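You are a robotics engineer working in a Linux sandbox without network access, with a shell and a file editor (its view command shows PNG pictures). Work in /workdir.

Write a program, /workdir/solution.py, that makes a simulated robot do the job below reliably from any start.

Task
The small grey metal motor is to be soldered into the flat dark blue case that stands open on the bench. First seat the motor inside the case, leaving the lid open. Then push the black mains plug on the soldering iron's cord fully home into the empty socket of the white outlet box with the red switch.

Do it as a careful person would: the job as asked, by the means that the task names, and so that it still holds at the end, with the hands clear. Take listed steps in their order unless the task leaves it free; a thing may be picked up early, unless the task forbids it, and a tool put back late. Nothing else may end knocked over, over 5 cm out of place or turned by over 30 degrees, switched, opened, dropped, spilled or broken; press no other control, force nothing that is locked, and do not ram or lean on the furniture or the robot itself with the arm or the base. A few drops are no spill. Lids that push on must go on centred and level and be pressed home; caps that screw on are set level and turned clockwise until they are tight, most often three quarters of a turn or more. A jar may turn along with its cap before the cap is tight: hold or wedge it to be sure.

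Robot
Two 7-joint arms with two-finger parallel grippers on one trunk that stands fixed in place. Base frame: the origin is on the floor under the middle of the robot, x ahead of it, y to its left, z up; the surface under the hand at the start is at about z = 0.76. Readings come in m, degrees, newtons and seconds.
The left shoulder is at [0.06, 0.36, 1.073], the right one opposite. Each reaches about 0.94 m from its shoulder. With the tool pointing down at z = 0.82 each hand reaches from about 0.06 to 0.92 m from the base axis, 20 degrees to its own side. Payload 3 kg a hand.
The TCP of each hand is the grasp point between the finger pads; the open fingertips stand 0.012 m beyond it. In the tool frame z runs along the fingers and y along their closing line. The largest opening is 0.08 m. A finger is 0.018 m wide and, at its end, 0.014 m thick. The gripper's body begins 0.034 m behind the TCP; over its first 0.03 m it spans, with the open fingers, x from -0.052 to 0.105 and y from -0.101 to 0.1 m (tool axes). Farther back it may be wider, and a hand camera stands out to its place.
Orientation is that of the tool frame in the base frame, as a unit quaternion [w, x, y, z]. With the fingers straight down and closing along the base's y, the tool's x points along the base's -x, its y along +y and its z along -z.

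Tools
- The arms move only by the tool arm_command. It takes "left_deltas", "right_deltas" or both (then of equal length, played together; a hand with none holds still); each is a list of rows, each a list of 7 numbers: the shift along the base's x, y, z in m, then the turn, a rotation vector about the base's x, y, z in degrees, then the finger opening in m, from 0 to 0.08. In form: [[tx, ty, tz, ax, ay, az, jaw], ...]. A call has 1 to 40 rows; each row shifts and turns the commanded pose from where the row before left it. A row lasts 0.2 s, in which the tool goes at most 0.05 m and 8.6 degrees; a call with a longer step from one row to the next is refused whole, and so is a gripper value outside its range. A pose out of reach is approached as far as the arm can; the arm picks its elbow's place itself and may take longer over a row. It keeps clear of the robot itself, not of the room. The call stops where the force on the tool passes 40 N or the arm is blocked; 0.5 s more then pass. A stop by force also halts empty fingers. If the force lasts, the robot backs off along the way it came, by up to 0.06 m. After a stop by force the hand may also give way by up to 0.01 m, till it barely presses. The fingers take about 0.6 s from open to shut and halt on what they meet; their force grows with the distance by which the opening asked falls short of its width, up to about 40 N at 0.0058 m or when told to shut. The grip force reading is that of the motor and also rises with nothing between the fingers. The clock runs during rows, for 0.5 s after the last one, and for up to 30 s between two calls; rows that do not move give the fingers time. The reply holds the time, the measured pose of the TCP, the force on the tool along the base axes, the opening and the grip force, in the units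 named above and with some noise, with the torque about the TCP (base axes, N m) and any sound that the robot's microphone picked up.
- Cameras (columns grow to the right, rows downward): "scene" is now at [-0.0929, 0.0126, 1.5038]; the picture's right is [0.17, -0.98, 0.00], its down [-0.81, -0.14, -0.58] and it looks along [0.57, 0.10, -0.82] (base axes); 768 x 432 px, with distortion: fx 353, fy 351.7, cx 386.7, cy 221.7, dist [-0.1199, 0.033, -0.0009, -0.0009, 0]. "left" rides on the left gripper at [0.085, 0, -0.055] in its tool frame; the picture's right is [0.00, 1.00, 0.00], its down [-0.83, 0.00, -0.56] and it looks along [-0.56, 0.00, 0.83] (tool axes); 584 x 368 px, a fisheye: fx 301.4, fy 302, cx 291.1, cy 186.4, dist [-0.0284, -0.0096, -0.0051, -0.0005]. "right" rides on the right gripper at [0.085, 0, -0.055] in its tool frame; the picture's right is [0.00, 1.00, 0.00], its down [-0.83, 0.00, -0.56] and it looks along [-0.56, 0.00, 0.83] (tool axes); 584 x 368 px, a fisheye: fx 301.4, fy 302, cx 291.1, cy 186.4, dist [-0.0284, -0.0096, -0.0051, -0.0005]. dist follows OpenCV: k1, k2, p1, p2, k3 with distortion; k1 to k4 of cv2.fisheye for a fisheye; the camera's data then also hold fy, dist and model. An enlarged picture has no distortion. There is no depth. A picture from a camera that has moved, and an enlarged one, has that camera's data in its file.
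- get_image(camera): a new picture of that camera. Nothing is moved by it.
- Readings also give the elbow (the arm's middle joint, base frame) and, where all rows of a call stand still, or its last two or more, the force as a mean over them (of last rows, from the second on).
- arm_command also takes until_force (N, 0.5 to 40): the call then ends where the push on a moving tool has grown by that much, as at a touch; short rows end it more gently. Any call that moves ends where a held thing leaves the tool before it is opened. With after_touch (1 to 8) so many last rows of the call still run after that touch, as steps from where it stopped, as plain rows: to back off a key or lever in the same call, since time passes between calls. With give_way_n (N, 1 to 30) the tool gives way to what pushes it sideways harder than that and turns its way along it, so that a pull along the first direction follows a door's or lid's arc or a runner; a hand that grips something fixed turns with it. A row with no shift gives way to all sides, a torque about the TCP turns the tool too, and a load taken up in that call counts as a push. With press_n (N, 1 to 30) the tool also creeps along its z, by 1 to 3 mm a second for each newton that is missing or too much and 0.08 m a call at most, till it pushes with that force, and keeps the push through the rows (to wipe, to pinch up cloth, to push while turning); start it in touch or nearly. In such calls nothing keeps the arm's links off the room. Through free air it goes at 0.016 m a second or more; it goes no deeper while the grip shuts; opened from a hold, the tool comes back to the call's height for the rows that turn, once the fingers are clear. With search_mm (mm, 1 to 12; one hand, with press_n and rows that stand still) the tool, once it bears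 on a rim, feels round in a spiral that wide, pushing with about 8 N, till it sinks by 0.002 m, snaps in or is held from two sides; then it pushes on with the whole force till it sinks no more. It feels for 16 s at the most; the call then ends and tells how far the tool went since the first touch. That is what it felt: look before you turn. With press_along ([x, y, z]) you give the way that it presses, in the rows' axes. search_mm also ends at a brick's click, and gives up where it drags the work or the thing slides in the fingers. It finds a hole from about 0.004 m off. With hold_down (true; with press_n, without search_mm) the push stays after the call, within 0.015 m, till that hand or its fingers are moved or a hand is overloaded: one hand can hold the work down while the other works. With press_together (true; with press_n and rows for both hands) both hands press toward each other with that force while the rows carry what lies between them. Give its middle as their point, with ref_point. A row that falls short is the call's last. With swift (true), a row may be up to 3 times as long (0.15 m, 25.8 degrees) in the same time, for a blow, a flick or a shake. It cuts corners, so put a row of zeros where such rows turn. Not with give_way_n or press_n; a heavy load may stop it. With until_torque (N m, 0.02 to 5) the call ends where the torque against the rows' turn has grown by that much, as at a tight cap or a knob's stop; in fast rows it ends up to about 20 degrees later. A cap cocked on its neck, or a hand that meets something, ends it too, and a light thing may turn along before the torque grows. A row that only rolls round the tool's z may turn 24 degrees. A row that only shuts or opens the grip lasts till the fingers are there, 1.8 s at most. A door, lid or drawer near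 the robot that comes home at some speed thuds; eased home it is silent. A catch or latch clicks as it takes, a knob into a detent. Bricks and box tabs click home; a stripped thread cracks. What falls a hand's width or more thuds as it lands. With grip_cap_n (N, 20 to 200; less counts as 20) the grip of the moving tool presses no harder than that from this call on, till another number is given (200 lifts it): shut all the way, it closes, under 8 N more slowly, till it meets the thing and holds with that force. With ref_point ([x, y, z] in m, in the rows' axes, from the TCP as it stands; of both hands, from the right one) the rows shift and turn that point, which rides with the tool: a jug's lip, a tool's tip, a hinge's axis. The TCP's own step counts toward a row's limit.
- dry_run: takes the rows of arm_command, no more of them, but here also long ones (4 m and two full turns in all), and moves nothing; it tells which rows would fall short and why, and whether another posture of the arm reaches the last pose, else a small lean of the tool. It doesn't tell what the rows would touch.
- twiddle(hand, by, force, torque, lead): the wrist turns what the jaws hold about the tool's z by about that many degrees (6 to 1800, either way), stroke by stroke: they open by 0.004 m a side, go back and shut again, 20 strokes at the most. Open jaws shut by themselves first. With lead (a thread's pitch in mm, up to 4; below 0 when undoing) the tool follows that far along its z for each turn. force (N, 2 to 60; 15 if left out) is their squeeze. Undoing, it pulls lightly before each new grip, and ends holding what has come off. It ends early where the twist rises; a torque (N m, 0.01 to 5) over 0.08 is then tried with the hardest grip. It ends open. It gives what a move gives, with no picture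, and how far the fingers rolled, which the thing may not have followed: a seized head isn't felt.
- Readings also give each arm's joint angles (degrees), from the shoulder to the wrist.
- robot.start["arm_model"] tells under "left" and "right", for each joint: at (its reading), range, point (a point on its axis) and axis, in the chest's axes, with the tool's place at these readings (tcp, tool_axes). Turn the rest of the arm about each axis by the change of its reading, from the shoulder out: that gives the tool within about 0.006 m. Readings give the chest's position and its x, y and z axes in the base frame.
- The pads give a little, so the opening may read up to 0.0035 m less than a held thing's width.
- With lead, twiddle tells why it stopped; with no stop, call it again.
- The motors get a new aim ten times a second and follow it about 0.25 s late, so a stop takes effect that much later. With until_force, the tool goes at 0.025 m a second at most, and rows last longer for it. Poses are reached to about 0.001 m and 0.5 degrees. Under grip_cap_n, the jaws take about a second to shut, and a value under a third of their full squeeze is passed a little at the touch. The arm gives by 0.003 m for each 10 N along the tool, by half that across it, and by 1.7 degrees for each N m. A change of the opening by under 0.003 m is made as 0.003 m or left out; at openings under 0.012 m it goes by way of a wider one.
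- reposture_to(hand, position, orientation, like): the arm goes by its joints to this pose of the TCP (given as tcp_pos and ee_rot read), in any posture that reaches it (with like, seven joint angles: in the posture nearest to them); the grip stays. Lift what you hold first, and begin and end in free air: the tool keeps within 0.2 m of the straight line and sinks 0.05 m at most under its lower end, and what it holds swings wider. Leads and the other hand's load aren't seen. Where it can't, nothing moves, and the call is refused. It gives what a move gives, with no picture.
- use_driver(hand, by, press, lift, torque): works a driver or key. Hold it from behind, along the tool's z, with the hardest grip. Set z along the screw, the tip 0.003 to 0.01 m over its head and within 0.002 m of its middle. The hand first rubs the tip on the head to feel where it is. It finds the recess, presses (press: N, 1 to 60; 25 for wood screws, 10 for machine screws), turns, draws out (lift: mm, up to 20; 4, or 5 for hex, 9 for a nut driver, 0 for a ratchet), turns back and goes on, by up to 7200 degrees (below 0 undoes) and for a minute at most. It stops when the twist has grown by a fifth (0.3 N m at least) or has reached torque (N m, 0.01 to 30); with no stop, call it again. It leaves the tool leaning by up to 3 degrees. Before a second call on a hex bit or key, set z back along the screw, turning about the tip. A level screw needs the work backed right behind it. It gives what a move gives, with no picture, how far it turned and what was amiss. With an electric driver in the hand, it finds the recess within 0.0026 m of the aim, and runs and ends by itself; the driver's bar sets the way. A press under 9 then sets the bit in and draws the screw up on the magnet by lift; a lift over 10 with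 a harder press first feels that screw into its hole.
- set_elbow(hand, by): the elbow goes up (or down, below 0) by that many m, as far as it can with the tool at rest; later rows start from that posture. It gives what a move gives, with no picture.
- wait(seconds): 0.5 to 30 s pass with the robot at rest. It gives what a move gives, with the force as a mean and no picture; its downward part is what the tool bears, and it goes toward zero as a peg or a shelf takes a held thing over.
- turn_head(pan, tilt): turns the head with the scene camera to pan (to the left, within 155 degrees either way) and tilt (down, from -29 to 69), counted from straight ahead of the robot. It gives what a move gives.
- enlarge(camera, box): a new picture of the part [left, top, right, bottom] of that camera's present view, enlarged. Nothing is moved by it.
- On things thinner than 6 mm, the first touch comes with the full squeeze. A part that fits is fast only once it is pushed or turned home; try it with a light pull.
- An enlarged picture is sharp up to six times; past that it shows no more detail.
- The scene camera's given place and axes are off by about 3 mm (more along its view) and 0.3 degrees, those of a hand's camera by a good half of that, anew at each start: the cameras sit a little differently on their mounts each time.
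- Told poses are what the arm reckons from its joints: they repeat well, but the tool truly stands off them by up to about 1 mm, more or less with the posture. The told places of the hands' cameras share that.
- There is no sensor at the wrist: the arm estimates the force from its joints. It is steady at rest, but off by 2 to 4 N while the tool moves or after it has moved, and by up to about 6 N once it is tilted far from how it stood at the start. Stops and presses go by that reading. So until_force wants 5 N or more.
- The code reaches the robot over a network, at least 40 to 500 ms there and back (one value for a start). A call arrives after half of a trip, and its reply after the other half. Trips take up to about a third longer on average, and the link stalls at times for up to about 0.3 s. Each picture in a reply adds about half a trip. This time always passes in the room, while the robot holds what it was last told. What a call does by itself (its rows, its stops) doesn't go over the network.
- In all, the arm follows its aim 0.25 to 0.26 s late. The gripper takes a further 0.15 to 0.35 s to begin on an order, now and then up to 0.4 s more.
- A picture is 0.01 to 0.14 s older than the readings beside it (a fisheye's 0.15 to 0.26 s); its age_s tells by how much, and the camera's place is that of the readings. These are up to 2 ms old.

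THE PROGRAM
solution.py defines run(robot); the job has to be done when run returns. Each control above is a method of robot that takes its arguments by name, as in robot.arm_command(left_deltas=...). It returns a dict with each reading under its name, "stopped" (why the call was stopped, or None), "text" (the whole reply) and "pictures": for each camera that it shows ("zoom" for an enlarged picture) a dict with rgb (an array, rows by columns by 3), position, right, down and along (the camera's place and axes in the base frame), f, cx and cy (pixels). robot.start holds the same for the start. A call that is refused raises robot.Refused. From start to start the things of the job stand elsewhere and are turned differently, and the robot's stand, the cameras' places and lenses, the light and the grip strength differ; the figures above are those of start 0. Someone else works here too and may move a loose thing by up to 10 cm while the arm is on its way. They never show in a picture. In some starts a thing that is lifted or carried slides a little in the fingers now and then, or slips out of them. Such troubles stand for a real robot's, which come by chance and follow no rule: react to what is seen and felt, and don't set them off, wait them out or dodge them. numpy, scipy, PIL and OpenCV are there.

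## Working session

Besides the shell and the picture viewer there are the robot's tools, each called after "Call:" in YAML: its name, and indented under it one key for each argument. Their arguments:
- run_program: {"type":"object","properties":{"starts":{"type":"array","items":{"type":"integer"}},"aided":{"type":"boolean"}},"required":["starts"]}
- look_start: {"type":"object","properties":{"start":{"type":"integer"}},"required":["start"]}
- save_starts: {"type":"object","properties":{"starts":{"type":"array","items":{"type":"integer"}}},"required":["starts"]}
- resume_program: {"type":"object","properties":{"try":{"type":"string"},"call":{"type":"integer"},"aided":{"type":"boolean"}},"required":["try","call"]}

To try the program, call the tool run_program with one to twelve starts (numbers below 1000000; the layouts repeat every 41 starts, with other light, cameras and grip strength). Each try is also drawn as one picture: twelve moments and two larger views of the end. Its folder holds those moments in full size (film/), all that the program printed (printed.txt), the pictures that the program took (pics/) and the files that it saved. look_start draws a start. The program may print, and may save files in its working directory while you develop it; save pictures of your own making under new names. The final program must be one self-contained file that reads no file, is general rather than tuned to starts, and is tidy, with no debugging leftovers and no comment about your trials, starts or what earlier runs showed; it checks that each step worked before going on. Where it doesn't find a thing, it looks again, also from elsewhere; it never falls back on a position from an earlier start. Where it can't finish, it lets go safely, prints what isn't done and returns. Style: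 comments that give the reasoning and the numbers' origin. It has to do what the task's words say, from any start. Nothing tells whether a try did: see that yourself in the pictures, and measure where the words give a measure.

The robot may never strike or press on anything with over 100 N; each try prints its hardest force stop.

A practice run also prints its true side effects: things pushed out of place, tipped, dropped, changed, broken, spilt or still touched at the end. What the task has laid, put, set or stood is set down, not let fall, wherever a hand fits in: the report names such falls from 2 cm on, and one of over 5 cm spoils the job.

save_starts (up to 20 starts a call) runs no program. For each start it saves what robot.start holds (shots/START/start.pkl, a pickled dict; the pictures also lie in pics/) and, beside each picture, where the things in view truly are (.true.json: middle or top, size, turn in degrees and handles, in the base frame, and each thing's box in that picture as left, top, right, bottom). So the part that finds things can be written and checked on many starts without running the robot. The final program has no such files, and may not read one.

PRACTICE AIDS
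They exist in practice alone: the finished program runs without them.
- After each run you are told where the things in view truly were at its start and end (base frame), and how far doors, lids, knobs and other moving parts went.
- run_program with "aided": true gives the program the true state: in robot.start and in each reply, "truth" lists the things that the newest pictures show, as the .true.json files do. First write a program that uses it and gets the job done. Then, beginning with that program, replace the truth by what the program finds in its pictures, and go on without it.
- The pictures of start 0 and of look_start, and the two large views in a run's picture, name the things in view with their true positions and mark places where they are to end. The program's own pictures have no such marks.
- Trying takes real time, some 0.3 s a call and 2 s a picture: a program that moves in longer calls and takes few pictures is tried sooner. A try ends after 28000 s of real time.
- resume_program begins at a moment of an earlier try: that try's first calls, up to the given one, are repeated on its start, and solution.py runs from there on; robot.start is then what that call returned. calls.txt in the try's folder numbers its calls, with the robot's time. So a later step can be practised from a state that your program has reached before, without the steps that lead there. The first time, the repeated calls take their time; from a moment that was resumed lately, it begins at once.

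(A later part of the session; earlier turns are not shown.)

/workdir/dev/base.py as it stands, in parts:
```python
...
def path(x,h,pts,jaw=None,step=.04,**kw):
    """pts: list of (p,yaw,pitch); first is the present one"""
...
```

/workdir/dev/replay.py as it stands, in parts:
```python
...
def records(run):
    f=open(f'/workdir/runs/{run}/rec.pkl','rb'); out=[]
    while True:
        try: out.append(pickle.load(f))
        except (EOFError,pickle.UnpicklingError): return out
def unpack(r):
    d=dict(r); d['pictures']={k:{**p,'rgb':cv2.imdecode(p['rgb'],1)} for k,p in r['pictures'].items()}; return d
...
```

```bash
cd /workdir && sed -n 331,620p src/f_steps.py; cat src/g_run.py; cat dev/build.sh dev/replay.py dev/ev.sh dev/lg.py
```

```text
    def plug_carries(self, plan, ending):
        """The plan, carried on to the socket. The plug goes round the case the
        way its cord came, so that the cord isn't drawn across the lid."""
        model, case, boxes = self.rig.models[plan.hand], self.seen.case, hand_boxes(PLUG[1])
        start, waiting = plan.legs[1].route[-1], ending.waiting
        ends = np.array([start[:2], waiting[:2]]) - case[:2]
        angles = np.linspace(self.seen.cord_bearing(start), bearing(ends[1]), 6)[1:5]
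        radii = np.maximum(np.linspace(*np.linalg.norm(ends, axis=1), 6)[1:5], 0.2 if angles[0] > 170 else 0.12)
        round_case = case[:2] + level(angles[:, None])[:, :2] * radii[:, None]
        for extra in (0, 0.06):
            lifted = raised(start, CARRY + extra)
            way = [start, lifted, model.drawn_in(upright(lifted))]
            for spot, turned, leant in zip(round_case, (0.3, 0.7, 1, 1), (0, 0, 0.4, 0.8)):
                heading = start[3] + turned * (waiting[3] - start[3])
                way.append(model.drawn_in(np.r_[spot, lifted[2], heading, leant * waiting[4], 0]))
            way.append(raised(waiting, lifted[2]))
            legs = [Leg(way, np.r_[boxes, PLUG_LOAD], CLEAR), Leg([way[-1], *ending.route], boxes, 0.001)]
            yield plan._replace(cost=plan.cost + 3 * extra + 0.001 * abs(start[3]), legs=plan.legs + legs)

    def plug_plan(self):
        """Straight to the socket, or, at a far higher cost, to a better place on the
        bench. The clutter's shape is known only roughly, so it may be given up."""
        for soft in (("motor", "clutter"), ("motor",)):
            obstacles = self.seen.obstacles(*soft)
            if plan := self.choose([*self.plugging_plans(obstacles), *self.righting_plans(obstacles)], obstacles):
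                return plan
        return None

    def plugging_plans(self, obstacles):
        """The fingers close along the line of the pins, on the plug's rear half,
        which adds to the reach. The hand comes from the cord's side: the cord
        then leaves the socket towards the robot and stays from under the plug."""
        plug, axes = self.seen.plug, thing_axes(self.seen.plug)
        if abs(axes[2, 1]) > np.sin(np.radians(25)):        # the wide hand can't roll further
            return
        for hand in SIDE:
            body = np.array([0.008, 0, -0.003])         # the plug's middle from the pads
            if (self.least_pitch(hand, held_as(body + TIPS, 0)) or 90) > 36:
                body = np.array([0.013, 0, -0.004])
            least = self.least_pitch(hand, held_as(body + TIPS, 0))
            if least is None:
                continue
            there = self.pose_for(held_as(body + TIPS, least), (-0.06, 0, 0.03))
            posture = self.rig.models[hand].posture(there)
            for pitch in (*range(-30, least - 4, 5), least + 2, least + 4, *range(least + 10, 62, 7)):
                swing = max(0, least - pitch)
                cost = 0.01 * least + (0.15 + (swing / 50) ** 2 if swing else 0.01 * abs(pitch - least - 4))
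                grasp = pose_of(plug[:3] - axes @ body, axes @ pitched(pitch))
                if not -40 < grasp[4] < 60 or grasp[2] < BENCH + pad_lift(grasp[4]):
                    continue
                picks = list(self.pick_plans(hand, grasp, cost, (0.05, 0.043), obstacles))
                wanted = least + 4 if swing else pitch
                ending = picks and self.outlet_way(hand, posture, held_as(body + TIPS, pitch), wanted)
                if ending:
                    for pick in picks:
                        yield from self.plug_carries(pick, ending)

    def righting_plans(self, obstacles):
        """Plans that only move a fallen or hemmed-in plug to a free place. They
        turn its pins downward by pitching the hand, and its cord towards the robot.
        One that lies on its side is taken by its front and back, above the cord.
        A palm that comes down on a cord that stands up would roll the plug over."""
        plug, axes = self.seen.plug, thing_axes(self.seen.plug)
        on_side = abs(axes[2, 1]) > 0.6
        cord = plug[:3] + (box_skin(np.array([0.03, 0.008, 0.008])) + [-0.045, 0, 0]) @ axes.T
        for hand, aside, pitch in itertools.product(SIDE, (-90, 90), PITCHES):
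            spot = plug[:3] + UP * (pad_lift(pitch) + 0.003 if on_side else 0.004)
            grasp = np.r_[spot, bearing(axes[:, 0 if on_side else 1]) + aside, pitch, 0]
            in_hand = tool_axes(grasp).T @ axes
            tilt, release = min((1 - (pitched(angle) @ in_hand)[2, 2], angle) for angle in range(-30, 56, 5))
            released = pitched(release) @ in_hand
            yaw = bearing(released[:, 0]) if on_side else bearing(released[:, 1]) - 90
            cost = 3 + 3 * tilt + 0.01 * abs(pitch) + (hand_room(grasp, hand_boxes(0.056)[:6], cord) < 0)
            for plan in self.pick_plans(hand, grasp, cost, (0.056, 0.046), obstacles):
                heading = min(windings(np.r_[0, 0, 0, self.seen.socket[3] - yaw, 0, 0], hand),
                              key=lambda pose: abs(pose[3] - plan.grasp[3]))[3]
                yield plan._replace(aside=(heading, release))

    # ---- plugging in

    def look_at_holes(self, hand):
        """Place the holes; from a little to either side, if the cord hides them."""
        start = self.rig.pose(hand)
        for aside in (0.02, -0.02, 0):
            if self.seen.place_socket(hand):
                break
            self.rig.move(hand, [shifted(start, [0, aside, 0.005])] * 2, speed=0.05)

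    def straighten_plug(self, hand):
        """Swing the plug until the socket is in reach; returns how it is held and
        the way on. In the lightest grip it turns at about 7 N on the pins."""
        rig = self.rig
        self.look_at_holes(hand)
        for _ in range(7):
            held = self.seen.held_plug(hand)
            least = self.least_pitch(hand, held, 0.0012)
            if least is None:
                break
            wanted = held.pitch if held.pitch >= least else least + 5
            way = self.outlet_way(hand, rig.joints(hand), held, wanted, BRUSHING)
            if way is None:
                break
            if held.pitch >= least:
                return held, way
            rig.grip(hand, 0.0, 20)
            rig.move(hand, [raised(way.arc[0], rig.pose(hand)[2])], speed=0.05)
            rig.settle(hand, way.arc[0])
            rig.move(hand, way.arc[1:], speed=0.008, touch=22)
            rig.move(hand, [shifted(rig.pose(hand), -0.008 * level(way.waiting[3]))], speed=0.04)
            rig.grip(hand, 0.0)
            rig.move(hand, [way.waiting, way.waiting], speed=0.05)
        raise Setback("the plug can't be brought to an angle that reaches the socket")

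    def enter_socket(self, hand, held):
        """Lower the pins into the holes. What is least sure is the plug's tilt in
        the fingers, so further tries go forward and back, by the play of a pin in
        its hole. Returns the load that the arm reads in free air, or None if the
        pins sank less than the 3 mm that the arm may give on the plate."""
        rig = self.rig
        for dx in (0, 0.0015, -0.0015, 0.003, -0.003):
            level_with = self.pose_for(held, (dx, 0, 0))
            rig.settle(hand, shifted(level_with, UP * 0.004))
            rest_load = rig.load(hand)
            rig.move(hand, [shifted(level_with, UP * -0.010)], speed=0.01, touch=12)
            self.note("enter", hand, dx, level_with[2] - rig.pose(hand)[2])
            if level_with[2] - rig.pose(hand)[2] > 0.003:
                return rest_load
            rig.move(hand, [shifted(rig.pose(hand), UP * 0.005)], speed=0.04)
        return None

    def push(self, hand, held, rest_load):
        """Press down with up to 33 N: the task names 25, and the robot stops at 40.
        The stretched arm gives about 1 mm a newton downward but is over ten
        times stiffer along its length; pressing swings it outward and pitches
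        the hand, which would wedge the pins. So the hand turns with whatever
        twists the pins, and at the full force it also rocks a little."""
        rig = self.rig
        outward = unit((rig.pose(hand)[:3] - rig.models[hand].points[1]) * [1, 1, 0])
        rocking = [-1.0, -1.0, 2.0, 1.5, -1.5]
        for _ in range(25):
            pose, (force, torque) = rig.pose(hand), rig.load(hand) - rest_load
            self.note("push", hand, force, torque)
            if not rocking or (rig.snapped and force[2] > 15):
                break
            pins = pose[:3] + tool_axes(pose) @ held.tips + UP * PIN_LENGTH / 2
            spin = np.clip(1.7 * (torque - np.cross(pins - tool_point(pose), force)), -1, 1) * [0.5, 1, 0]
            step = np.clip((33 - force[2]) / 3500, 0.0015, 0.005)
            if force[2] > 31:
                spin[1], step = -rocking.pop(0), 0.0
            shift = np.cross(np.radians(spin), pose[:3] - pins) - UP * step
            shift += outward * (np.clip(force @ outward, -15, 15) / 25000 - 0.1 * step)
            rig.nudge(hand, np.r_[shift, 0, -spin[1], spin[0]])
        rig.unload(hand)

    def press_home(self, hand, held, rest_load):
        """Push until the plug snaps in. One that jams is let go of: it then
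        stands up in the holes by itself, and is taken anew."""
        rig, depth = self.rig, 0.0
        for _ in range(3):
            self.push(hand, held, rest_load)
            self.note("pushed", hand, rig.snapped)
            if rig.snapped:
                return True
            rig.grip(hand, PLUG[1] + 0.006)
            before, depth = depth, self.seen.plug_depth(hand)
            held = self.best_hold(hand)
            rig.settle(hand, self.pose_for(held, (0, 0, -depth)))
            rig.grip(hand, 0.0)
            if depth < before + 0.001:
                break
        return depth > PIN_LENGTH - 0.0015

    def best_hold(self, hand):
        """The hold nearest to the plug's middle that reaches the socket."""
        for behind in (0.003, 0.008, 0.013):
            tips = np.array([behind, 0, -0.004]) + TIPS
            least = self.least_pitch(hand, held_as(tips, 0))
            if least is not None and least < 40:
                break
        return held_as(tips, max((least or 52) + 4, min(self.rig.pose(hand)[4], 45)))

    def plug_in(self):
        """Take the plug to the outlet, set it in the holes and press it home."""
        rig = self.rig
        self.plug_pushed = False
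        plan = self.fetch("plug", self.plug_plan, PLUG_GAPS, PLUG_LOAD)
        if plan.aside is not None:
            return self.set_down(plan.hand, *plan.aside)
        hand, waiting = plan.hand, plan.legs[3].route[1]
        rig.move(hand, plan.legs[2].route[1:] + plan.legs[2].route[-1:], speed=0.15)
        self.seen.confirm(hand)
        self.failed_grasps.append(plan.grasp)       # should there be another try
        # The other hand looks on from as far ahead as it reaches, so as to see past the fingers.
        side = SIDE[other(hand)]
        onlooker = np.r_[waiting[0] + 0.12, waiting[1] + 0.26 * side, 0.99, 55 * side, 0, -30 * side]
        self.go(other(hand), rig.models[other(hand)].drawn_in(onlooker))
        for _ in range(3):
            rig.move(hand, [raised(waiting, rig.pose(hand)[2]), waiting, waiting], speed=0.06)
            held, way = self.straighten_plug(hand)
            rig.move(hand, [way.before, self.pose_for(held, (0, 0, 0.004))], speed=0.04)
            rig.snapped, waiting = False, way.waiting
            rest_load = self.enter_socket(hand, held)
            if rest_load is not None:
                self.carried, self.seen.expected["plug"] = None, self.seen.plug_standing(PIN_LENGTH)[:3]
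                self.plug_pushed = self.press_home(hand, held, rest_load)
                if self.plug_pushed:
                    return self.withdraw(hand)
                # The cord may lie under the plug: out, and in again.
                self.carried = PLUG_LOAD
                del self.seen.expected["plug"]
                rig.move(hand, [shifted(rig.pose(hand), UP * 0.025)], speed=0.02)
        raise Setback("the plug didn't go home")

    # ---- the lid

    def open_lid(self):
        """The lid turns at the lightest touch, even the cord's. Shut fingers come
        in under its free edge and take it back along its arc."""
        rig, case, plans = self.rig, self.seen.case, []
        self.rest(*SIDE)

        def under_edge(angle, out, heading):
            """The lower the lid, the more the fingers point at its hinge."""
            spot = on_lid(np.r_[case[:3], angle], np.array([CASE[0] / 2 - 0.003 + out, 0, -0.0125]))
            lean = np.clip(80 - angle, 0, 50) * -np.cos(np.radians(heading - case[2]))
            return np.r_[spot, heading, max(lean, -30), 0]

        for hand, aside in itertools.product(SIDE, (180, 0)):
            for pose in windings(np.r_[0, 0, 0, case[2] + aside, 0, 0], hand):
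                arc = [under_edge(angle, 0, pose[3]) for angle in np.linspace(case[3] - 3, LID_OPEN + 2, 6)]
                before, after = under_edge(case[3] - 3, 0.03, pose[3]), under_edge(LID_OPEN - 8, 0.05, pose[3])
                there = self.transit(hand, raised(before, HOVER))
                legs = [Leg(there, hand_boxes(0), CLEAR), Leg([there[-1], before, *arc, after], hand_boxes(0), CLOSE)]
                plans.append(Plan(0.3 * (aside == 0) + apart(there[0], there[-1]), hand, 0.0, legs, None))
        plan = self.choose(plans, self.seen.obstacles("plug", lid=False))
        if plan is None:
            raise Setback("found no way to the lid")
        hand, (_, before, *arc, after) = plan.hand, plan.legs[1].route
        rig.jaw[hand] = 0.0
        rig.move(hand, plan.legs[0].route[1:] + [before], speed=0.15)
        rig.move(hand, arc, speed=0.02, touch=8)
        rig.move(hand, [shifted(rig.pose(hand), 0.01 * level(case[2])), after], speed=0.05)

    # ---- the whole

    def undone(self):
        """The steps that the last survey shows are left, with what is amiss."""
        seen = self.seen
        steps = [(seen.case[3] > LID_OPEN - 6, self.open_lid, "the lid isn't fully open"),
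                 (self.motor_laid and seen.motor_in_case(), self.seat_motor, "the motor isn't seated in the case"),
                 (self.plug_pushed and seen.plug_in_socket(), self.plug_in, "the plug isn't home in the socket")]
        return {step: what for done, step, what in steps if not done}

    def work(self):
        """Each round looks at the bench and takes the first step that is left. A plug
        that falls badly takes a few rounds to stand up again, hence its many tries.
        A lid that stays a little off its stop doesn't hold up the rest."""
        tries = {self.open_lid: 2, self.seat_motor: 10, self.plug_in: 16}
        left, blind_rounds = {self.survey: "the motor isn't seated and the plug isn't in"}, 0
        while blind_rounds < 4:
            try:
                blind_rounds += 1
                self.let_go()
                self.survey()
                left, blind_rounds = self.undone(), 0
                steps = [step for step in left if tries[step] or step != self.open_lid]
                if not steps or not tries[steps[0]]:
                    break
                tries[steps[0]] -= 1
                steps[0]()
            except (Setback, ValueError) as setback:        # the latter: nothing to choose from
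                print(f"Setback: {setback}")
        else:
            with contextlib.suppress(Setback):
                self.let_go()
        print("Not done, as last seen: " + "; ".join(left.values()) if left else "Done.")

    def note(self, *a):
        pass


def run(robot):
    Job(robot).work()
cd /workdir
cat src/a_head.py src/b_fit.py src/c_rig.py src/d_scene.py src/e_job.py src/f_steps.py > dev/core.py
if [ "$1" = final ]; then grep -v 'self\.note(' dev/core.py | python3 -c "
import sys
s=sys.stdin.read().replace('\n    def note(self, *a):\n        pass\n','')
sys.stdout.write(s+open('src/g_run.py').read())" > solution.py
else cat dev/core.py dev/logwrap.py > solution.py; fi
python3 -m py_compile solution.py && wc solution.py
# replay.py try [ncalls]: run the current core offline on a recorded try, as long as the calls agree
import sys,os,pickle,numpy as np,cv2
class End(BaseException): pass
def records(run):
    f=open(f'/workdir/runs/{run}/rec.pkl','rb'); out=[]
    while True:
        try: out.append(pickle.load(f))
        except (EOFError,pickle.UnpicklingError): return out
def unpack(r):
    d=dict(r); d['pictures']={k:{**p,'rgb':cv2.imdecode(p['rgb'],1)} for k,p in r['pictures'].items()}; return d
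class Replay:
    class Refused(Exception): pass
    def __init__(s,run,stop=10**9):
        s.R=records(run); s.start=unpack(s.R[0][2]); s.i=0; s.stop=stop
    def __getattr__(s,name):
        def f(**kw):
            s.i+=1
            if s.i>=len(s.R) or s.i>s.stop: raise End('end at %d'%s.i)
            c,k,r=s.R[s.i]
            if c!=name or k.get('camera')!=kw.get('camera'): raise End(f'diverged at {s.i}: {name} vs {c}')
            if isinstance(r,str): raise s.Refused(r)
            return unpack(r)
        return f
def load(run,stop=10**9,wrap=True,src='/workdir/dev/core.py'):
    os.makedirs('/tmp/rp',exist_ok=True); os.chdir('/tmp/rp'); G={}
    exec(compile(open(src).read()+(open('/workdir/dev/logwrap.py').read().replace("open('rec.pkl','wb')","open('/dev/null','wb')") if wrap else ''),'core','exec'),G)
    G['_pack']=lambda r:None
    return G,Replay(run,stop)
if __name__=='__main__':
    G,R=load(sys.argv[1],int(sys.argv[2]) if len(sys.argv)>2 else 10**9)
    try: G['run'](R)
    except End as e: print(e)
grep -nE '^(#|!!|cpu|   )' /workdir/runs/$1/log.txt | grep -vE '#  check|best_fit|ended|   push |plug_at_hand|choose none|find_socket|SETBACK stopped' | sed -E 's/missing None socket \[[^]]*\] yaw [-0-9.]* //; s/\| clutter.*//; s/np.float64//g; s/([0-9]\.[0-9]{2})[0-9]+/\1/g; s/arm_command //; s/; the commanded.*//; s/ socket \[.*//' | cut -c1-150
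import sys,re
# lg.py try from to [what]: compact log
f=sys.argv[1]; a,b=int(sys.argv[2]),int(sys.argv[3]); what=sys.argv[4] if len(sys.argv)>4 else 'P'
n=0
for l in open(f'/workdir/runs/{f}/log.txt').read().replace('\n ',' ').split('\n'):
    m=re.match(r'(\d+) ',l)
    if m: n=int(m.group(1))
    if a<=n<=b:
        if m:
            head,rest=l.split(' M ',1); M,rest=rest.split(' P ',1); P,C=rest.split(' C ',1)
            l=head+(' M'+M if 'M' in what else '')+(' P'+P if 'P' in what else '')+(' C'+C if 'C' in what else C[C.index(')')+1:])
        print(re.sub(r'0\.(\d)',r'.\1',re.sub(r' +',' ',l)).replace(', ',' ').replace('[ ','[').replace(' ]',']')[:230])
```

```bash
cd /workdir && cat dev/logwrap.py dev/stats.py dev/data.py dev/ed.py; bash dev/ev.sh 024_start21 | head -70; ls runs/024_start21 runs/024_start21/pics | head -40
```

```text
import pickle, time, traceback
T={}; LOG=open('log.txt','w'); REC=open('rec.pkl','wb'); T0=time.process_time()
def log(*a): print(*a,file=LOG,flush=True)
def r4(x,n=4): return np.round(np.asarray(x,float),n).tolist()
def brief(n):
    t=T.get(n); return t and (t['centre'],t.get('yaw'),t.get('tilt'))
def _pack(r):
    d=dict(r); d['pictures']={k:{**p,'rgb':cv2.imencode('.png',np.asarray(p['rgb']),[cv2.IMWRITE_PNG_COMPRESSION,1])[1]} for k,p in (r.get('pictures') or {}).items()}
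    return d
_call=Rig.call
def _c(self,control,**kw):
    try: r=_call(self,control,**kw)
    except Setback as e:
        pickle.dump((control,kw,str(e)),REC); REC.flush(); log('!! refused',e); raise
    self.ncalls=getattr(self,'ncalls',0)+1
    pickle.dump((control,kw,_pack(r)),REC); REC.flush()
    for t in r.get('truth',[]) or []: T[t['name']]=t
    tx=r['text']
    if control in('arm_command','reposture_to'):
        h=kw.get('hand') or ('left' if 'left_deltas' in kw else 'right')
        log(self.ncalls,r['clock'],h[0],self.pose(h)[:3].round(4),self.pose(h)[3:].round(1),self.load(h)[0],self.gap(h),'M',brief('small motor'),'P',brief('soldering iron plug'),'C',(brief('flat bit case') or (0,0))[:2],T.get('bit case lid',{}).get('now'),(r['stopped'] or '')[:40])
    if control!='dry_run' and ((r.get('stopped') and 'as much as' not in r['stopped']) or 'leant' in tx or 'out of reach' in tx or 'thud' in tx):
        log('!!',self.ncalls,control,[l[:150] for l in tx.split('\n') if not l.startswith(('left_','right_','chest','head','clock')) and 'joints allow' not in l])
    return r
Rig.call=_c
def err(thing,p):
    if p is None: return 'NONE'
    try:
        if thing=='case':
            c=T['flat bit case']; return f"{r4((p[:2]-c['centre'][:2])*1e3,1)} yaw {wrap(p[2]-c['yaw']):.1f} lid {p[3]:.1f}/{T.get('bit case lid',{}).get('now',95)}"
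        if thing=='motor':
            m=T['small motor']; return f"{r4((p[:3]+thing_axes(p)[:,0]*.004-m['centre'])*1e3,1)} yaw {wrap(p[3]-m['yaw']):.1f} tilt {p[5]:.0f}/{m.get('tilt')}"
        if thing=='plug':
            t=T['soldering iron plug']; ax=thing_axes(p); return f"{r4((p[:3]-ax[:,2]*.0095-t['centre'])*1e3,1)} yaw {wrap(p[3]-t['yaw']-90):.1f} tilt {p[4]:.0f},{p[5]:.0f}/{t.get('tilt')}"
        if thing=='socket':
            return f"{r4((p[:3]-np.r_[T['socket']['centre'][:2],PLATE_TOP])*1e3,1)} yaw {p[3]:.1f}"
    except KeyError: return str(r4(p,3))
def wrapm(cls,name,after):
    f=getattr(cls,name)
    def g(s,*a,**k):
        t=time.process_time()
        try: r=f(s,*a,**k)
        except Setback as e:
            log('#',name,[x for x in a if isinstance(x,str)],'SETBACK',e); raise
        m=after(s,r,*a,**k)
        if m: log('#',name,m,f'{time.process_time()-t:.1f}s')
        return r
    setattr(cls,name,g)
wrapm(Scene,'find_socket',lambda s,r:err('socket',s.socket))
wrapm(Scene,'best_fit',lambda s,r,thing,st,shots,w:f"{thing} at {r4(r.pose[:3],3)} match {r.match:.2f} seen {r.seen:.3f} n{len(shots)} err {err(thing,r.pose)}")
wrapm(Scene,'survey',lambda s,r,**k:f"missing {r} socket {err('socket',s.socket)} | M {err('motor',s.motor)} | P {err('plug',s.plug)} | clutter {len(s.clutter)} cord {len(s.cord)}")
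wrapm(Scene,'plug_at_hand',lambda s,r,*a:f"{err('plug',r)} match {LASTFIT[0].match:.2f} seen {LASTFIT[0].seen:.3f}")
wrapm(Scene,'held_plug',lambda s,r,*a:f"tips {r4(r.tips*1e3,1)} pitch {r.pitch:.1f} socket {err('socket',s.socket)}")
wrapm(Scene,'plug_depth',lambda s,r,*a:f"{r*1e3:.1f} true {(.823-T['soldering iron plug']['centre'][2])*1e3 if T else 0:.1f}")
wrapm(Scene,'look_closely',lambda s,r,*a:None)
wrapm(Scene,'confirm',lambda s,r,*a:None)
LASTFIT=[None]; FITS=[]
_fit=fit
def fit(*a,**k):
    r=_fit(*a,**k); FITS.append(r); LASTFIT[0]=max(FITS[-14:],key=Fit.worth); del FITS[:-20]; return r
_refit=Scene.refit
def _rf(s,thing,pose,shots,windows):
    r=_refit(s,thing,pose,shots,windows)
    if len(shots)==1:
        sh=np.concatenate(convex_parts(thing,np.array([pose,r.pose])),1); log('#  check',thing,f"match {r.match:.2f} seen {r.seen:.3f} shift {np.linalg.norm(sh[1]-sh[0],axis=1).mean()*1e3:.1f} known-err {err(thing,pose)}")
    return r
Scene.refit=_rf
def _note(s,what,hand,*a):
    log('  ',what,*[np.round(np.asarray(x,float),4) for x in a])
    if what=='pushed': print(what,T and T['soldering iron plug']['centre'][2],a[0],end='; ')
Job.note=_note
wrapm(Job,'choose',lambda s,p,*a:p and f'{p.hand} {p.cost:.2f} {p.opening} {p.grasp is not None and p.grasp[3:5].round()} {p.legs[-1].route[-1][3:5].round()} aside {p.aside}' or 'none')
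for _n in ('seat_motor','plug_in','open_lid','set_down','survey'): wrapm(Job,_n,lambda s,r,*a:'ended')
def run(robot):
    global J
    pickle.dump(('start',{},_pack(robot.start)),REC)
    for t in robot.start.get('truth',[]): T[t['name']]=t
    try:
        J=Job(robot); J.work()
    except Exception:
        log(traceback.format_exc()); print('CRASH',traceback.format_exc()[-400:])
    log('cpu',round(time.process_time()-T0)); 
import sys,re,glob,numpy as np
rows={}
for f in sorted(sum([glob.glob(f'/workdir/runs/{a}*/log.txt') for a in sys.argv[1:]],[])):
    s=f.split('/')[-2]
    for l in open(f):
        m=re.match(r'# best_fit (\w+) at \[(.*?)\] match (\S+) seen (\S+) n(\d) err \[(.*?)\]',l)
        if m:
            e=np.array(eval(m[6])); z=eval(m[2])
            k=m[1]+(' true' if np.linalg.norm(e[:2])<14 else ' FALSE')
            if k=='motor true' and z[2]>.7725: k='motor in case'
            rows.setdefault(k,[]).append((float(m[3]),float(m[4]),s,z))
        m=re.match(r'#  check (\w+) match (\S+) seen (\S+) shift (\S+) known-err \[(.*?)\]',l)
        if m and float(m[3])>(.15 if m[1]=='case' else .04):
            e=np.array(eval(m[5])); k='check '+m[1]+(' still' if np.linalg.norm(e[:2])<14 else ' MOVED')
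            rows.setdefault(k,[]).append((float(m[2]),float(m[4]),s,None))
for k in sorted(rows):
    v=sorted(rows[k],key=lambda r:r[0]); a=np.array([r[:2] for r in v])
    ext=v[-3:] if 'FALSE' in k or 'MOVED' in k else v[:3]
    print(f"{k:20s} n{len(v):3d} match {np.percentile(a[:,0],[0,10,50,90,100]).round(2)} 2nd {np.percentile(a[:,1],[0,50,100]).round(2)}",[(r[0],r[2][4:],r[3]) if r[3] else (r[0],r[2][4:]) for r in ext])
import sys,glob,pickle,os
exec(open('/workdir/src/a_head.py').read())
def load(f): return pickle.load(open(f,'rb'))
def tcase(T):
    c=T['flat bit case']; return np.r_[c['centre'][:2],c['yaw'],T.get('bit case lid',{}).get('now',95.)]
def tmotor(T):
    m=T['small motor']; return np.r_[np.array(m['centre'])-level(m['yaw'])*.004+[0,0,.0004],m['yaw']]
def tplug(T,sign=-1):
    t=T['soldering iron plug']; tilt=sign*t['tilt'] if t['tilt']>20 else 0
    p=np.r_[t['centre'],t['yaw']+90,0,tilt]; p[:3]+=thing_axes(p)[:,2]*.0095; return p
def proj0(c,P):
    d=np.atleast_2d(P)-c['position']
    x,y,z=d@c['right'],d@c['down'],d@c['along']
    k=c.get('dist'); fy=c.get('fy',c['f'])
    if c.get('model')=='fisheye':
        r=np.hypot(x,y); t=np.arctan2(r,z); td=t*(1+k[0]*t**2+k[1]*t**4+k[2]*t**6+k[3]*t**8); u,v=x/r*td,y/r*td
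    else:
        u,v=x/z,y/z
        if c.get('model')=='radial':
            r2=u*u+v*v; g=1+k[0]*r2+k[1]*r2**2+k[4]*r2**3
            u,v=u*g+2*k[2]*u*v+k[3]*(r2+2*u*u),v*g+k[2]*(r2+2*v*v)+2*k[3]*u*v
    return np.c_[c['cx']+c['f']*u,c['cy']+fy*v]
def at(c,P):
    uv=proj0(c,P).round().astype(int); H,W=c['rgb'].shape[:2]
    ok=(uv[:,0]>=0)&(uv[:,0]<W)&(uv[:,1]>=0)&(uv[:,1]<H)&((np.atleast_2d(P)-c['position'])@c['along']>0)
    return c['rgb'][uv[ok,1],uv[ok,0]].astype(float)
def hues(rgb,blur=1.0):
    L=np.log(cv2.GaussianBlur(rgb.astype(np.float32),(0,0),blur)+2)
    return np.stack([L[...,2]-L[...,:2].mean(-1),L[...,0]-L[...,1],L.mean(-1)],-1)
def refs(run):
    R={}; rng=np.random.default_rng(0)
    for cam in('scene','left','right'):
        d=load(sorted(glob.glob(f'{run}/p*_survey_{cam}_full.pkl'))[0]); s=np.array(d['truth']['socket']['centre'])
        m=np.log(np.median(at(d,np.c_[s[0]-rng.uniform(.06,.3,3000),s[1]+rng.uniform(-.12,.2,3000),np.full(3000,.76)]),0)+2)
        R[cam]=np.array([m[2]-m[:2].mean(),m[0]-m[1],m.mean()])
    return R
def camof(fn): return [c for c in ('scene','left','right') if c in os.path.basename(fn)][0]
def draw(shot,thing,pose,blocks=[],size=300,span=.04):
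    im=shot.picture['rgb'][...,::-1].copy()
    pts,n=outline(convex_parts(thing,pose[None]),shot.eye,.001 if thing!='case' else .003); hid=shot.hidden(pts[0],blocks)
    uv=project(shot.picture,pts[0]).T; ok=np.isfinite(uv[:,0])
    if not ok.any(): return np.zeros((size,size,3),np.uint8)
    c=uv[ok].mean(0); k=size/(2*span/shot.pixel)
    im=cv2.warpAffine(im,np.array([[k,0,size/2-k*c[0]],[0,k,size/2-k*c[1]]]),(size,size))
    for p,h in zip((uv[ok]-c)*k+size/2,hid[ok]): cv2.circle(im,(int(round(p[0])),int(round(p[1]))),1,(0,0,255) if h else (0,255,0),-1)
    return im
def tile(o,cols,out='/tmp/a.png'):
    o=list(o)
    while len(o)%cols: o.append(np.zeros_like(o[0]))
    cv2.imwrite(out,np.vstack([np.hstack(o[i:i+cols]) for i in range(0,len(o),cols)]))
def ed(name,*pairs):
    p='/workdir/src/'+name+'.py'; s=open(p).read()
    for old,new in zip(pairs[::2],pairs[1::2]):
        assert s.count(old)==1,(s.count(old),old); s=s.replace(old,new)
    open(p,'w').write(s)
9:# survey | M [0.8, -0.0, -1.7] yaw -0.1 tilt 0/38 | P [1.0, 0.7, -0.2] yaw 0.4 tilt -0,-1/1 
13:# choose left 3.64 0.04 [205.  30.] [34. 30.] aside None 0.4s
17:# choose left 3.55 0.04 [205.  30.] [34. 30.] aside None 0.3s
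25:!! 38 ['stopped in row 5 (left hand): the held thing left the tool
37:# survey | M [0.9, -1.5, -0.2] yaw -0.1 tilt -1/137 | P [1.2, 1.0, -1.0] yaw 0.3 tilt -1,0/1 
44:# choose left 1.71 0.04 [284.  45.] [34. 45.] aside None 0.3s
51:# choose left 1.53 0.04 [284.  45.] [34. 45.] aside None 0.3s
57:# seat_motor [] SETBACK the fingers met something above the motor
64:# survey | M [1.0, 0.4, -1.7] yaw -0.1 tilt -0/160 | P [-0.8, -9.5, 11.8] yaw 1.2 tilt 181,-30/34 
71:# choose left 2.34 0.04 [283.  45.] [34. 45.] aside None 0.2s
78:# choose left 2.24 0.04 [283.  45.] [34. 45.] aside None 0.2s
84:# seat_motor [] SETBACK the fingers met something above the motor
91:# survey | M [1.1, 0.3, -1.7] yaw -0.4 tilt -0/160 | P [0.3, 0.2, -0.3] yaw -0.2 tilt 0,34/34 
98:# choose left 3.83 0.04 [283.  45.] [34. 45.] aside None 0.2s
105:# choose left 3.72 0.04 [283.  45.] [34. 45.] aside None 0.3s
111:# seat_motor [] SETBACK the fingers met something above the motor
118:# survey | M [2.9, -7.4, -1.3] yaw 179.6 tilt 2/160 | P [1.1, 0.5, -0.4] yaw 0.3 tilt 0,34/34 
125:# choose left 6.31 0.04 [283.  45.] [34. 45.] aside None 0.2s
132:# choose left 6.24 0.04 [283.  45.] [34. 45.] aside None 0.2s
138:# seat_motor [] SETBACK the fingers met something above the motor
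145:# survey | M [2.8, -7.4, -1.3] yaw 179.5 tilt 2/160 | P [1.1, 1.0, -0.4] yaw 0.3 tilt 0,34/34 
152:# choose left 9.81 0.04 [283.  45.] [34. 45.] aside None 0.2s
159:# choose left 9.74 0.04 [283.  45.] [34. 45.] aside None 0.3s
165:# seat_motor [] SETBACK the fingers met something above the motor
172:# survey | M [2.6, -7.4, -1.3] yaw 179.6 tilt 2/162 | P [0.4, 0.2, -0.3] yaw 0.1 tilt 0,34/34 
179:# choose left 14.31 0.04 [283.  45.] [34. 45.] aside None 0.2s
186:# choose left 14.22 0.04 [283.  45.] [34. 45.] aside None 0.3s
192:# seat_motor [] SETBACK the fingers met something above the motor
199:# survey | M [3.4, -7.5, -1.6] yaw 179.7 tilt 1/163 | P [0.7, 0.2, -0.3] yaw -0.3 tilt 0,34/34 
206:# choose left 19.82 0.04 [283.  45.] [34. 45.] aside None 0.2s
213:# choose left 19.74 0.04 [283.  45.] [34. 45.] aside None 0.3s
219:# seat_motor [] SETBACK the fingers met something above the motor
226:# survey | M [3.3, -7.6, -1.6] yaw 179.8 tilt 0/164 | P [0.8, 0.2, -0.4] yaw -0.3 tilt 0,34/34 
233:# choose left 26.32 0.04 [283.  45.] [34. 45.] aside None 0.2s
240:# choose left 26.23 0.04 [283.  45.] [34. 45.] aside None 0.3s
246:# seat_motor [] SETBACK the fingers met something above the motor
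253:# survey | M [3.2, -7.6, -1.7] yaw 179.8 tilt 0/164 | P [0.5, 0.0, -0.3] yaw -0.1 tilt 0,34/34 
260:# choose left 33.83 0.04 [283.  45.] [34. 45.] aside None 0.2s
267:# choose left 33.73 0.04 [283.  45.] [34. 45.] aside None 0.3s
273:# seat_motor [] SETBACK the fingers met something above the motor
280:# survey | M [3.2, -7.7, -1.6] yaw 179.8 tilt 1/164 | P [1.0, 0.9, -0.4] yaw 0.4 tilt 0,34/34 
282:cpu 97
runs/024_start21:
calls.txt
film
film.png
log.txt
pics
printed.txt
rec.pkl
solution.py

runs/024_start21/pics:
000_left.json
000_left.png
000_right.json
000_right.png
000_scene.json
000_scene.png
007_scene.json
007_scene.png
008_zoom.json
008_zoom.png
014_left.json
014_left.png
015_right.json
015_right.png
016_zoom.json
016_zoom.png
017_zoom.json
017_zoom.png
018_scene.json
018_scene.png
019_zoom.json
019_zoom.png
020_zoom.json
020_zoom.png
021_zoom.json
021_zoom.png
022_zoom.json
022_zoom.png
023_zoom.json
```

```bash
cd /workdir && python3 dev/lg.py 024_start21 25 100 MP | grep -v '^#  check\|best_fit' | cut -c1-220; grep -n "get_image\|enlarge" runs/024_start21/calls.txt | sed -n 20,60p | cut -c1-90
```

```text
25 28.5 r [.3602 -.5607 1.0801] [-115. -2.2 .3] [-1.7 -2.7 0.] .08 M([.698 .089 .771] 115.0 38) P([.654 .091 .781] -17.0 1) 95.0 
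27 32.1 l [.36 .5601 1.0807] [1.149e+02 -2.000e+01 1.000e-01] [.2 -.9 -.9] .08 M([.698 .089 .771] 115.0 38) P([.654 .091 .781] -17.0 1) 95.0 
# choose left 3.64 .046 [205. 30.] [34. 30.] aside None .4s
29 38.3 l [.7069 .1172 .9104] [204.6 29.8 0.] [0. -1.4 .5] .08 M([.698 .089 .771] 115.0 38) P([.654 .091 .781] -17.0 1) 95.0 
# check motor match .67 seen .110 shift 5.3 known-err [.8 -.0 -1.7] yaw -.1 tilt 0/38
# choose left 3.55 .046 [205. 30.] [34. 30.] aside None .3s
33 41.2 l [.7053 .1155 .8575] [205.1 29.8 0.] [.5 -1. -.4] .0461 M([.698 .089 .771] 115.0 38) P([.654 .091 .781] -17.0 1) 95.0 
34 42.8 l [.7043 .0913 .8037] [2.052e+02 3.010e+01 -2.000e-01] [.4 -.7 .7] .0461 M([.698 .089 .771] 115.0 38) P([.654 .091 .781] -17.0 1) 95.0 
# check motor match .75 seen .106 shift 2.1 known-err [-.0 -.5 -1.9] yaw .2 tilt -1/38
# check case match .62 seen .492 shift 2.7 known-err [1.3 -.1] yaw .1 lid 94.7/95.0
36 44.9 l [.6979 .0885 .7758] [205.7 3.1 0.] [-1.3 .3 6.3] .0458 M([.698 .089 .771] 115.0 38) P([.654 .091 .781] -17.0 1) 95.0 
37 46.6 l [.6979 .088 .7759] [205.7 30. .4] [2.3 -.1 3.3] .0331 M([.697 .088 .771] 117.0 38) P([.654 .091 .781] -17.0 2) 95.0 
38 47.9 l [.7044 .1076 .838] [205.1 29.8 0.] [.2 -1.7 -.6] .0 M([.677 .081 .77] 104.0 137) P([.653 .091 .782] -16.0 1) 95.0 stopped in row 5 (left hand): the held t
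!! 38 arm_command ['stopped in row 5 (left hand): the held thing left the tool; the commanded pose is now the measured one']
# seat_motor [] SETBACK stopped in row 5 (left hand): the held thing left the tool; the commanded pose is now the measured one
39 49.1 l [.7043 .1078 .8379] [2.051e+02 2.990e+01 -1.000e-01] [.5 -.9 -.6] .0 M([.677 .081 .77] 104.0 137) P([.653 .091 .782] -16.0 1) 95.0 
40 5.2 l [.7043 .1078 .8379] [2.051e+02 2.990e+01 -1.000e-01] [.4 -.8 -.6] .013 M([.677 .081 .77] 104.0 137) P([.653 .091 .782] -16.0 1) 95.0 
41 52.2 l [.7125 .1348 .9217] [2.051e+02 2.990e+01 -1.000e-01] [-.1 -2. -.9] .013 M([.677 .081 .77] 104.0 137) P([.653 .091 .782] -16.0 1) 95.0 
43 58.6 l [.6051 .2502 1.0501] [9.2 -.3 0.] [.6 -1.4 -.5] .08 M([.677 .081 .77] 104.0 137) P([.653 .091 .782] -16.0 1) 95.0 
45 62.5 r [.6056 -.1692 1.0493] [-90. -.2 0.] [.4 -1.7 .6] .08 M([.677 .081 .77] 104.0 137) P([.653 .091 .782] -16.0 1) 95.0 
# survey missing None socket [.8 .2 .0] yaw -.0 | M [.9 -1.5 -.2] yaw -.1 tilt -1/137 | P [1.2 1.0 -1.0] yaw .3 tilt -1,0/1 | clutter 5419 cord 2411 6.8s
# survey ended 6.8s
63 74.4 r [.3594 -.5609 1.081] [-115.1 -19.9 .2] [-1.5 -2.3 -.9] .08 M([.677 .081 .77] 104.0 137) P([.653 .091 .782] -16.0 1) 95.0 
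65 78.1 l [.3607 .5596 1.0798] [114.7 -19.4 -.2] [1.5 -.7 -.1] .08 M([.677 .081 .77] 104.0 137) P([.653 .091 .782] -16.0 1) 95.0 
# choose none .0s
# choose none .0s
# choose none .0s
# choose left 1.71 .04 [284. 45.] [34. 45.] aside None .3s
67 88.2 l [.661 .1023 .9099] [283.9 44.7 -.3] [2.5 -.1 -.2] .08 M([.677 .081 .77] 104.0 137) P([.653 .091 .782] -16.0 1) 95.0 
# check motor match .99 seen .064 shift 2.0 known-err [.9 -1.5 -.2] yaw -.1 tilt -1/137
# choose none .0s
# choose none .0s
# choose none .0s
# choose left 1.53 .04 [284. 45.] [34. 45.] aside None .3s
71 92.5 l [.6615 .1036 .8579] [284.5 44.7 .3] [1.4 -.9 -.1] .04 M([.677 .081 .77] 104.0 137) P([.653 .091 .782] -16.0 1) 95.0 
72 94.0 l [.6762 .0834 .8036] [284.5 45.3 0.] [.6 -2.3 3.3] .04 M([.69 .084 .771] 103.0 153) P([.658 .105 .78] -28.0 26) 95.0 
# check motor match .39 seen .100 shift 7.8 known-err [-12.7 -4.3 -1.3] yaw 1.4 tilt -0/152
# check case match .55 seen .444 shift 2.0 known-err [1.0 -.3] yaw .1 lid 94.6/95.0
74 95.9 l [.6784 .0778 .7913] [284.6 45. 0.] [1.1 -1.3 3.4] .04 M([.692 .085 .77] 103.0 146) P([.656 .104 .78] -16.0 45) 95.0 stopped in row 6 (left hand): the force 
# seat_motor [] SETBACK the fingers met something above the motor
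75 98.3 l [.6592 .11 .9076] [284.5 45.2 0.] [1.8 -.3 -1.3] .04 M([.689 .084 .771] 103.0 160) P([.644 .108 .778] -14.0 34) 95.0 
77 106.5 l [.6063 .2501 1.0492] [4.498e+02 -4.000e-01 -1.000e-01] [1.7 .2 -1.1] .08 M([.689 .084 .771] 103.0 160) P([.644 .108 .778] -14.0 34) 95.0 
79 11.3 r [.606 -.1701 1.0497] [-9.2 .2 .1] [.4 -1.7 -.5] .08 M([.689 .084 .771] 103.0 160) P([.644 .108 .778] -14.0 34) 95.0 
# survey missing None socket [.8 .2 .0] yaw -.0 | M [1.0 .4 -1.7] yaw -.1 tilt -0/160 | P [-.8 -9.5 11.8] yaw 1.2 tilt 181,-30/34 | clutter 5440 cord 2553 4.5s
# survey ended 4.5s
91 119.3 l [.3601 .5599 1.0811] [1.151e+02 -1.970e+01 -1.000e-01] [.8 -1.5 -2.2] .08 M([.689 .084 .771] 103.0 160) P([.644 .108 .778] -14.0 34) 95.0 
93 123.1 r [.3608 -.5603 1.0796] [-114.7 -2.3 -0.] [-.4 -.5 .1] .08 M([.689 .084 .771] 103.0 160) P([.644 .108 .778] -14.0 34) 95.0 
# choose none .0s
# choose none .0s
# choose none .0s
# choose left 2.34 .04 [283. 45.] [34. 45.] aside None .2s
95 133.0 l [.6838 .1133 .9089] [2.831e+02 4.500e+01 1.000e-01] [1.2 -.3 -1.3] .08 M([.689 .084 .771] 103.0 160) P([.644 .108 .778] -14.0 34) 95.0 
# check motor match .78 seen .108 shift 3.0 known-err [1.0 .4 -1.7] yaw -.1 tilt -0/160
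# choose none .0s
# choose none .0s
# choose none .0s
# choose left 2.24 .04 [283. 45.] [34. 45.] aside None .2s
99 137.1 l [.6829 .1117 .8568] [2.83e+02 4.49e+01 1.00e-01] [2.5 -.8 .1] .04 M([.689 .084 .771] 103.0 160) P([.644 .108 .778] -14.0 34) 95.0 
100 138.6 l [.6883 .0875 .8022] [2.831e+02 4.500e+01 1.000e-01] [1.2 -.3 0.] .04 M([.689 .084 .771] 103.0 160) P([.644 .108 .778] -14.0 34) 95.0 
# check motor match .85 seen .104 shift 1.5 known-err [.3 -.4 -1.6] yaw .1 tilt 1/160
# check case match .98 seen .228 shift 1.8 known-err [1.1 .2] yaw .2 lid 94.7/95.0
48:48 62.8 s get_image
49:49 62.9 s enlarge
50:50 65.1 s enlarge
51:51 65.3 s enlarge
52:52 65.4 s enlarge
53:53 67.9 s enlarge
54:54 68.0 s enlarge
55:55 68.2 s enlarge
56:56 68.7 s enlarge
57:57 68.8 s enlarge
58:58 68.9 s enlarge
59:59 69.5 s enlarge
60:60 69.6 s enlarge
61:61 69.8 s enlarge
68:68 88.2 s get_image
69:69 88.3 s enlarge
73:73 94.1 s get_image
80:80 110.4 s get_image
81:81 110.5 s get_image
82:82 110.6 s get_image
83:83 110.8 s enlarge
84:84 112.8 s enlarge
85:85 113.0 s enlarge
86:86 113.1 s enlarge
87:87 114.6 s enlarge
88:88 114.7 s enlarge
89:89 114.8 s enlarge
96:96 133.1 s get_image
97:97 133.2 s enlarge
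101:101 138.7 s get_image
108:108 155.3 s get_image
109:109 155.4 s get_image
110:110 155.5 s get_image
111:111 155.7 s enlarge
112:112 157.6 s enlarge
113:113 157.8 s enlarge
114:114 157.9 s enlarge
115:115 159.4 s enlarge
116:116 159.6 s enlarge
117:117 159.7 s enlarge
124:124 177.7 s get_image
```

```bash
cd /workdir && python3 -c "
import cv2,numpy as np,glob
P='runs/024_start21/pics/'
fs=[glob.glob(P+f'{n:03d}_*.png')[0] for n in (30,69,97,101,115,116)]
ims=[cv2.resize(cv2.imread(f),(480,360)) for f in fs]
cv2.imwrite('/tmp/a.png',np.vstack([np.hstack(ims[:3]),np.hstack(ims[3:])]))
print(fs)"; python3 dev/lg.py 024_start21 100 135 MP | grep -v '^#  check\|best_fit' | grep -E '^(102|130|103|131) '| cut -c1-220
```

```text
102 14.5 l [.6907 .0815 .79] [283. 44.8 -.3] [1.6 .2 -1.1] .04 M([.689 .084 .771] 103.0 160) P([.637 .108 .778] -6.0 34) 95.0 stopped in row 6 (left hand): the force 
103 142.8 l [.6816 .1182 .9096] [283. 44.8 -.3] [1.4 -2.1 -2.] .04 M([.689 .084 .771] 103.0 160) P([.637 .108 .778] -6.0 34) 95.0 
130 185.2 l [.6903 .0813 .7891] [2.83e+02 4.47e+01 -1.00e-01] [.8 -.8 -.1] .04 M([.689 .084 .771] 103.0 160) P([.636 .108 .778] -5.0 34) 95.0 stopped in row 6 (left hand): the force 
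131 187.6 l [.6808 .1181 .909] [2.831e+02 4.470e+01 -1.000e-01] [1.1 -.4 -1.7] .04 M([.689 .084 .771] 103.0 160) P([.635 .108 .778] -5.0 34) 95.0 Traceback (most recent call last):
  File "<string>", line 4, in <module>
    fs=[glob.glob(P+f'{n:03d}_*.png')[0] for n in (30,69,97,101,115,116)]
        ~~~~~~~~~~~~~~~~~~~~~~~~~~~~~^^^
IndexError: list index out of range
```

View /tmp/a.png

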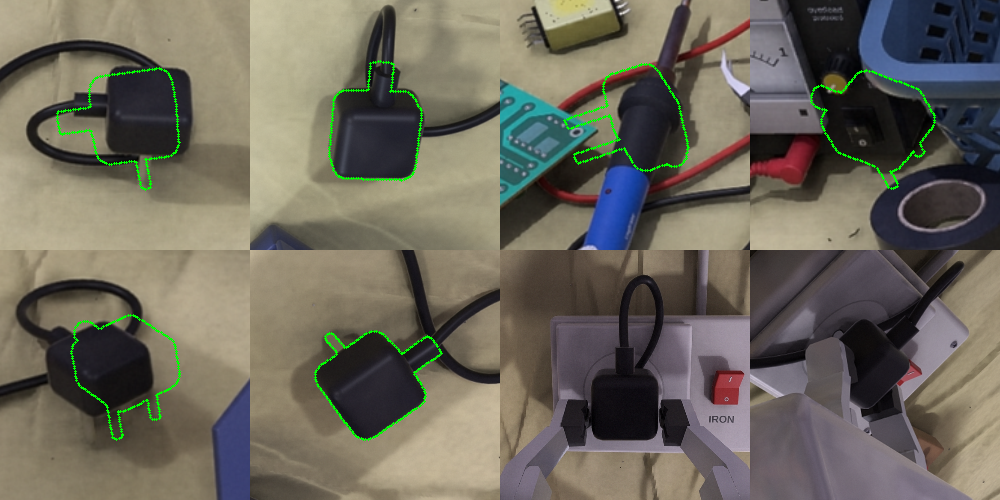

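```bash
cd /workdir && cat > /tmp/v.py <<'E'
import sys; sys.path.insert(0,'/workdir/dev')
from replay import *
R=records(sys.argv[1]); ims=[]
for n in map(int,sys.argv[2:]):
    p=list(unpack(R[n][2])['pictures'].values())[0]
    ims.append(cv2.resize(p['rgb'][...,::-1],(440,330)))
while len(ims)%3: ims.append(ims[0]*0)
cv2.imwrite('/tmp/a.png',np.vstack([np.hstack(ims[i:i+3]) for i in range(0,len(ims),3)]))
E
python3 /tmp/v.py 024_start21 31 69 97 101 115 116
```

```text
(no output)
```

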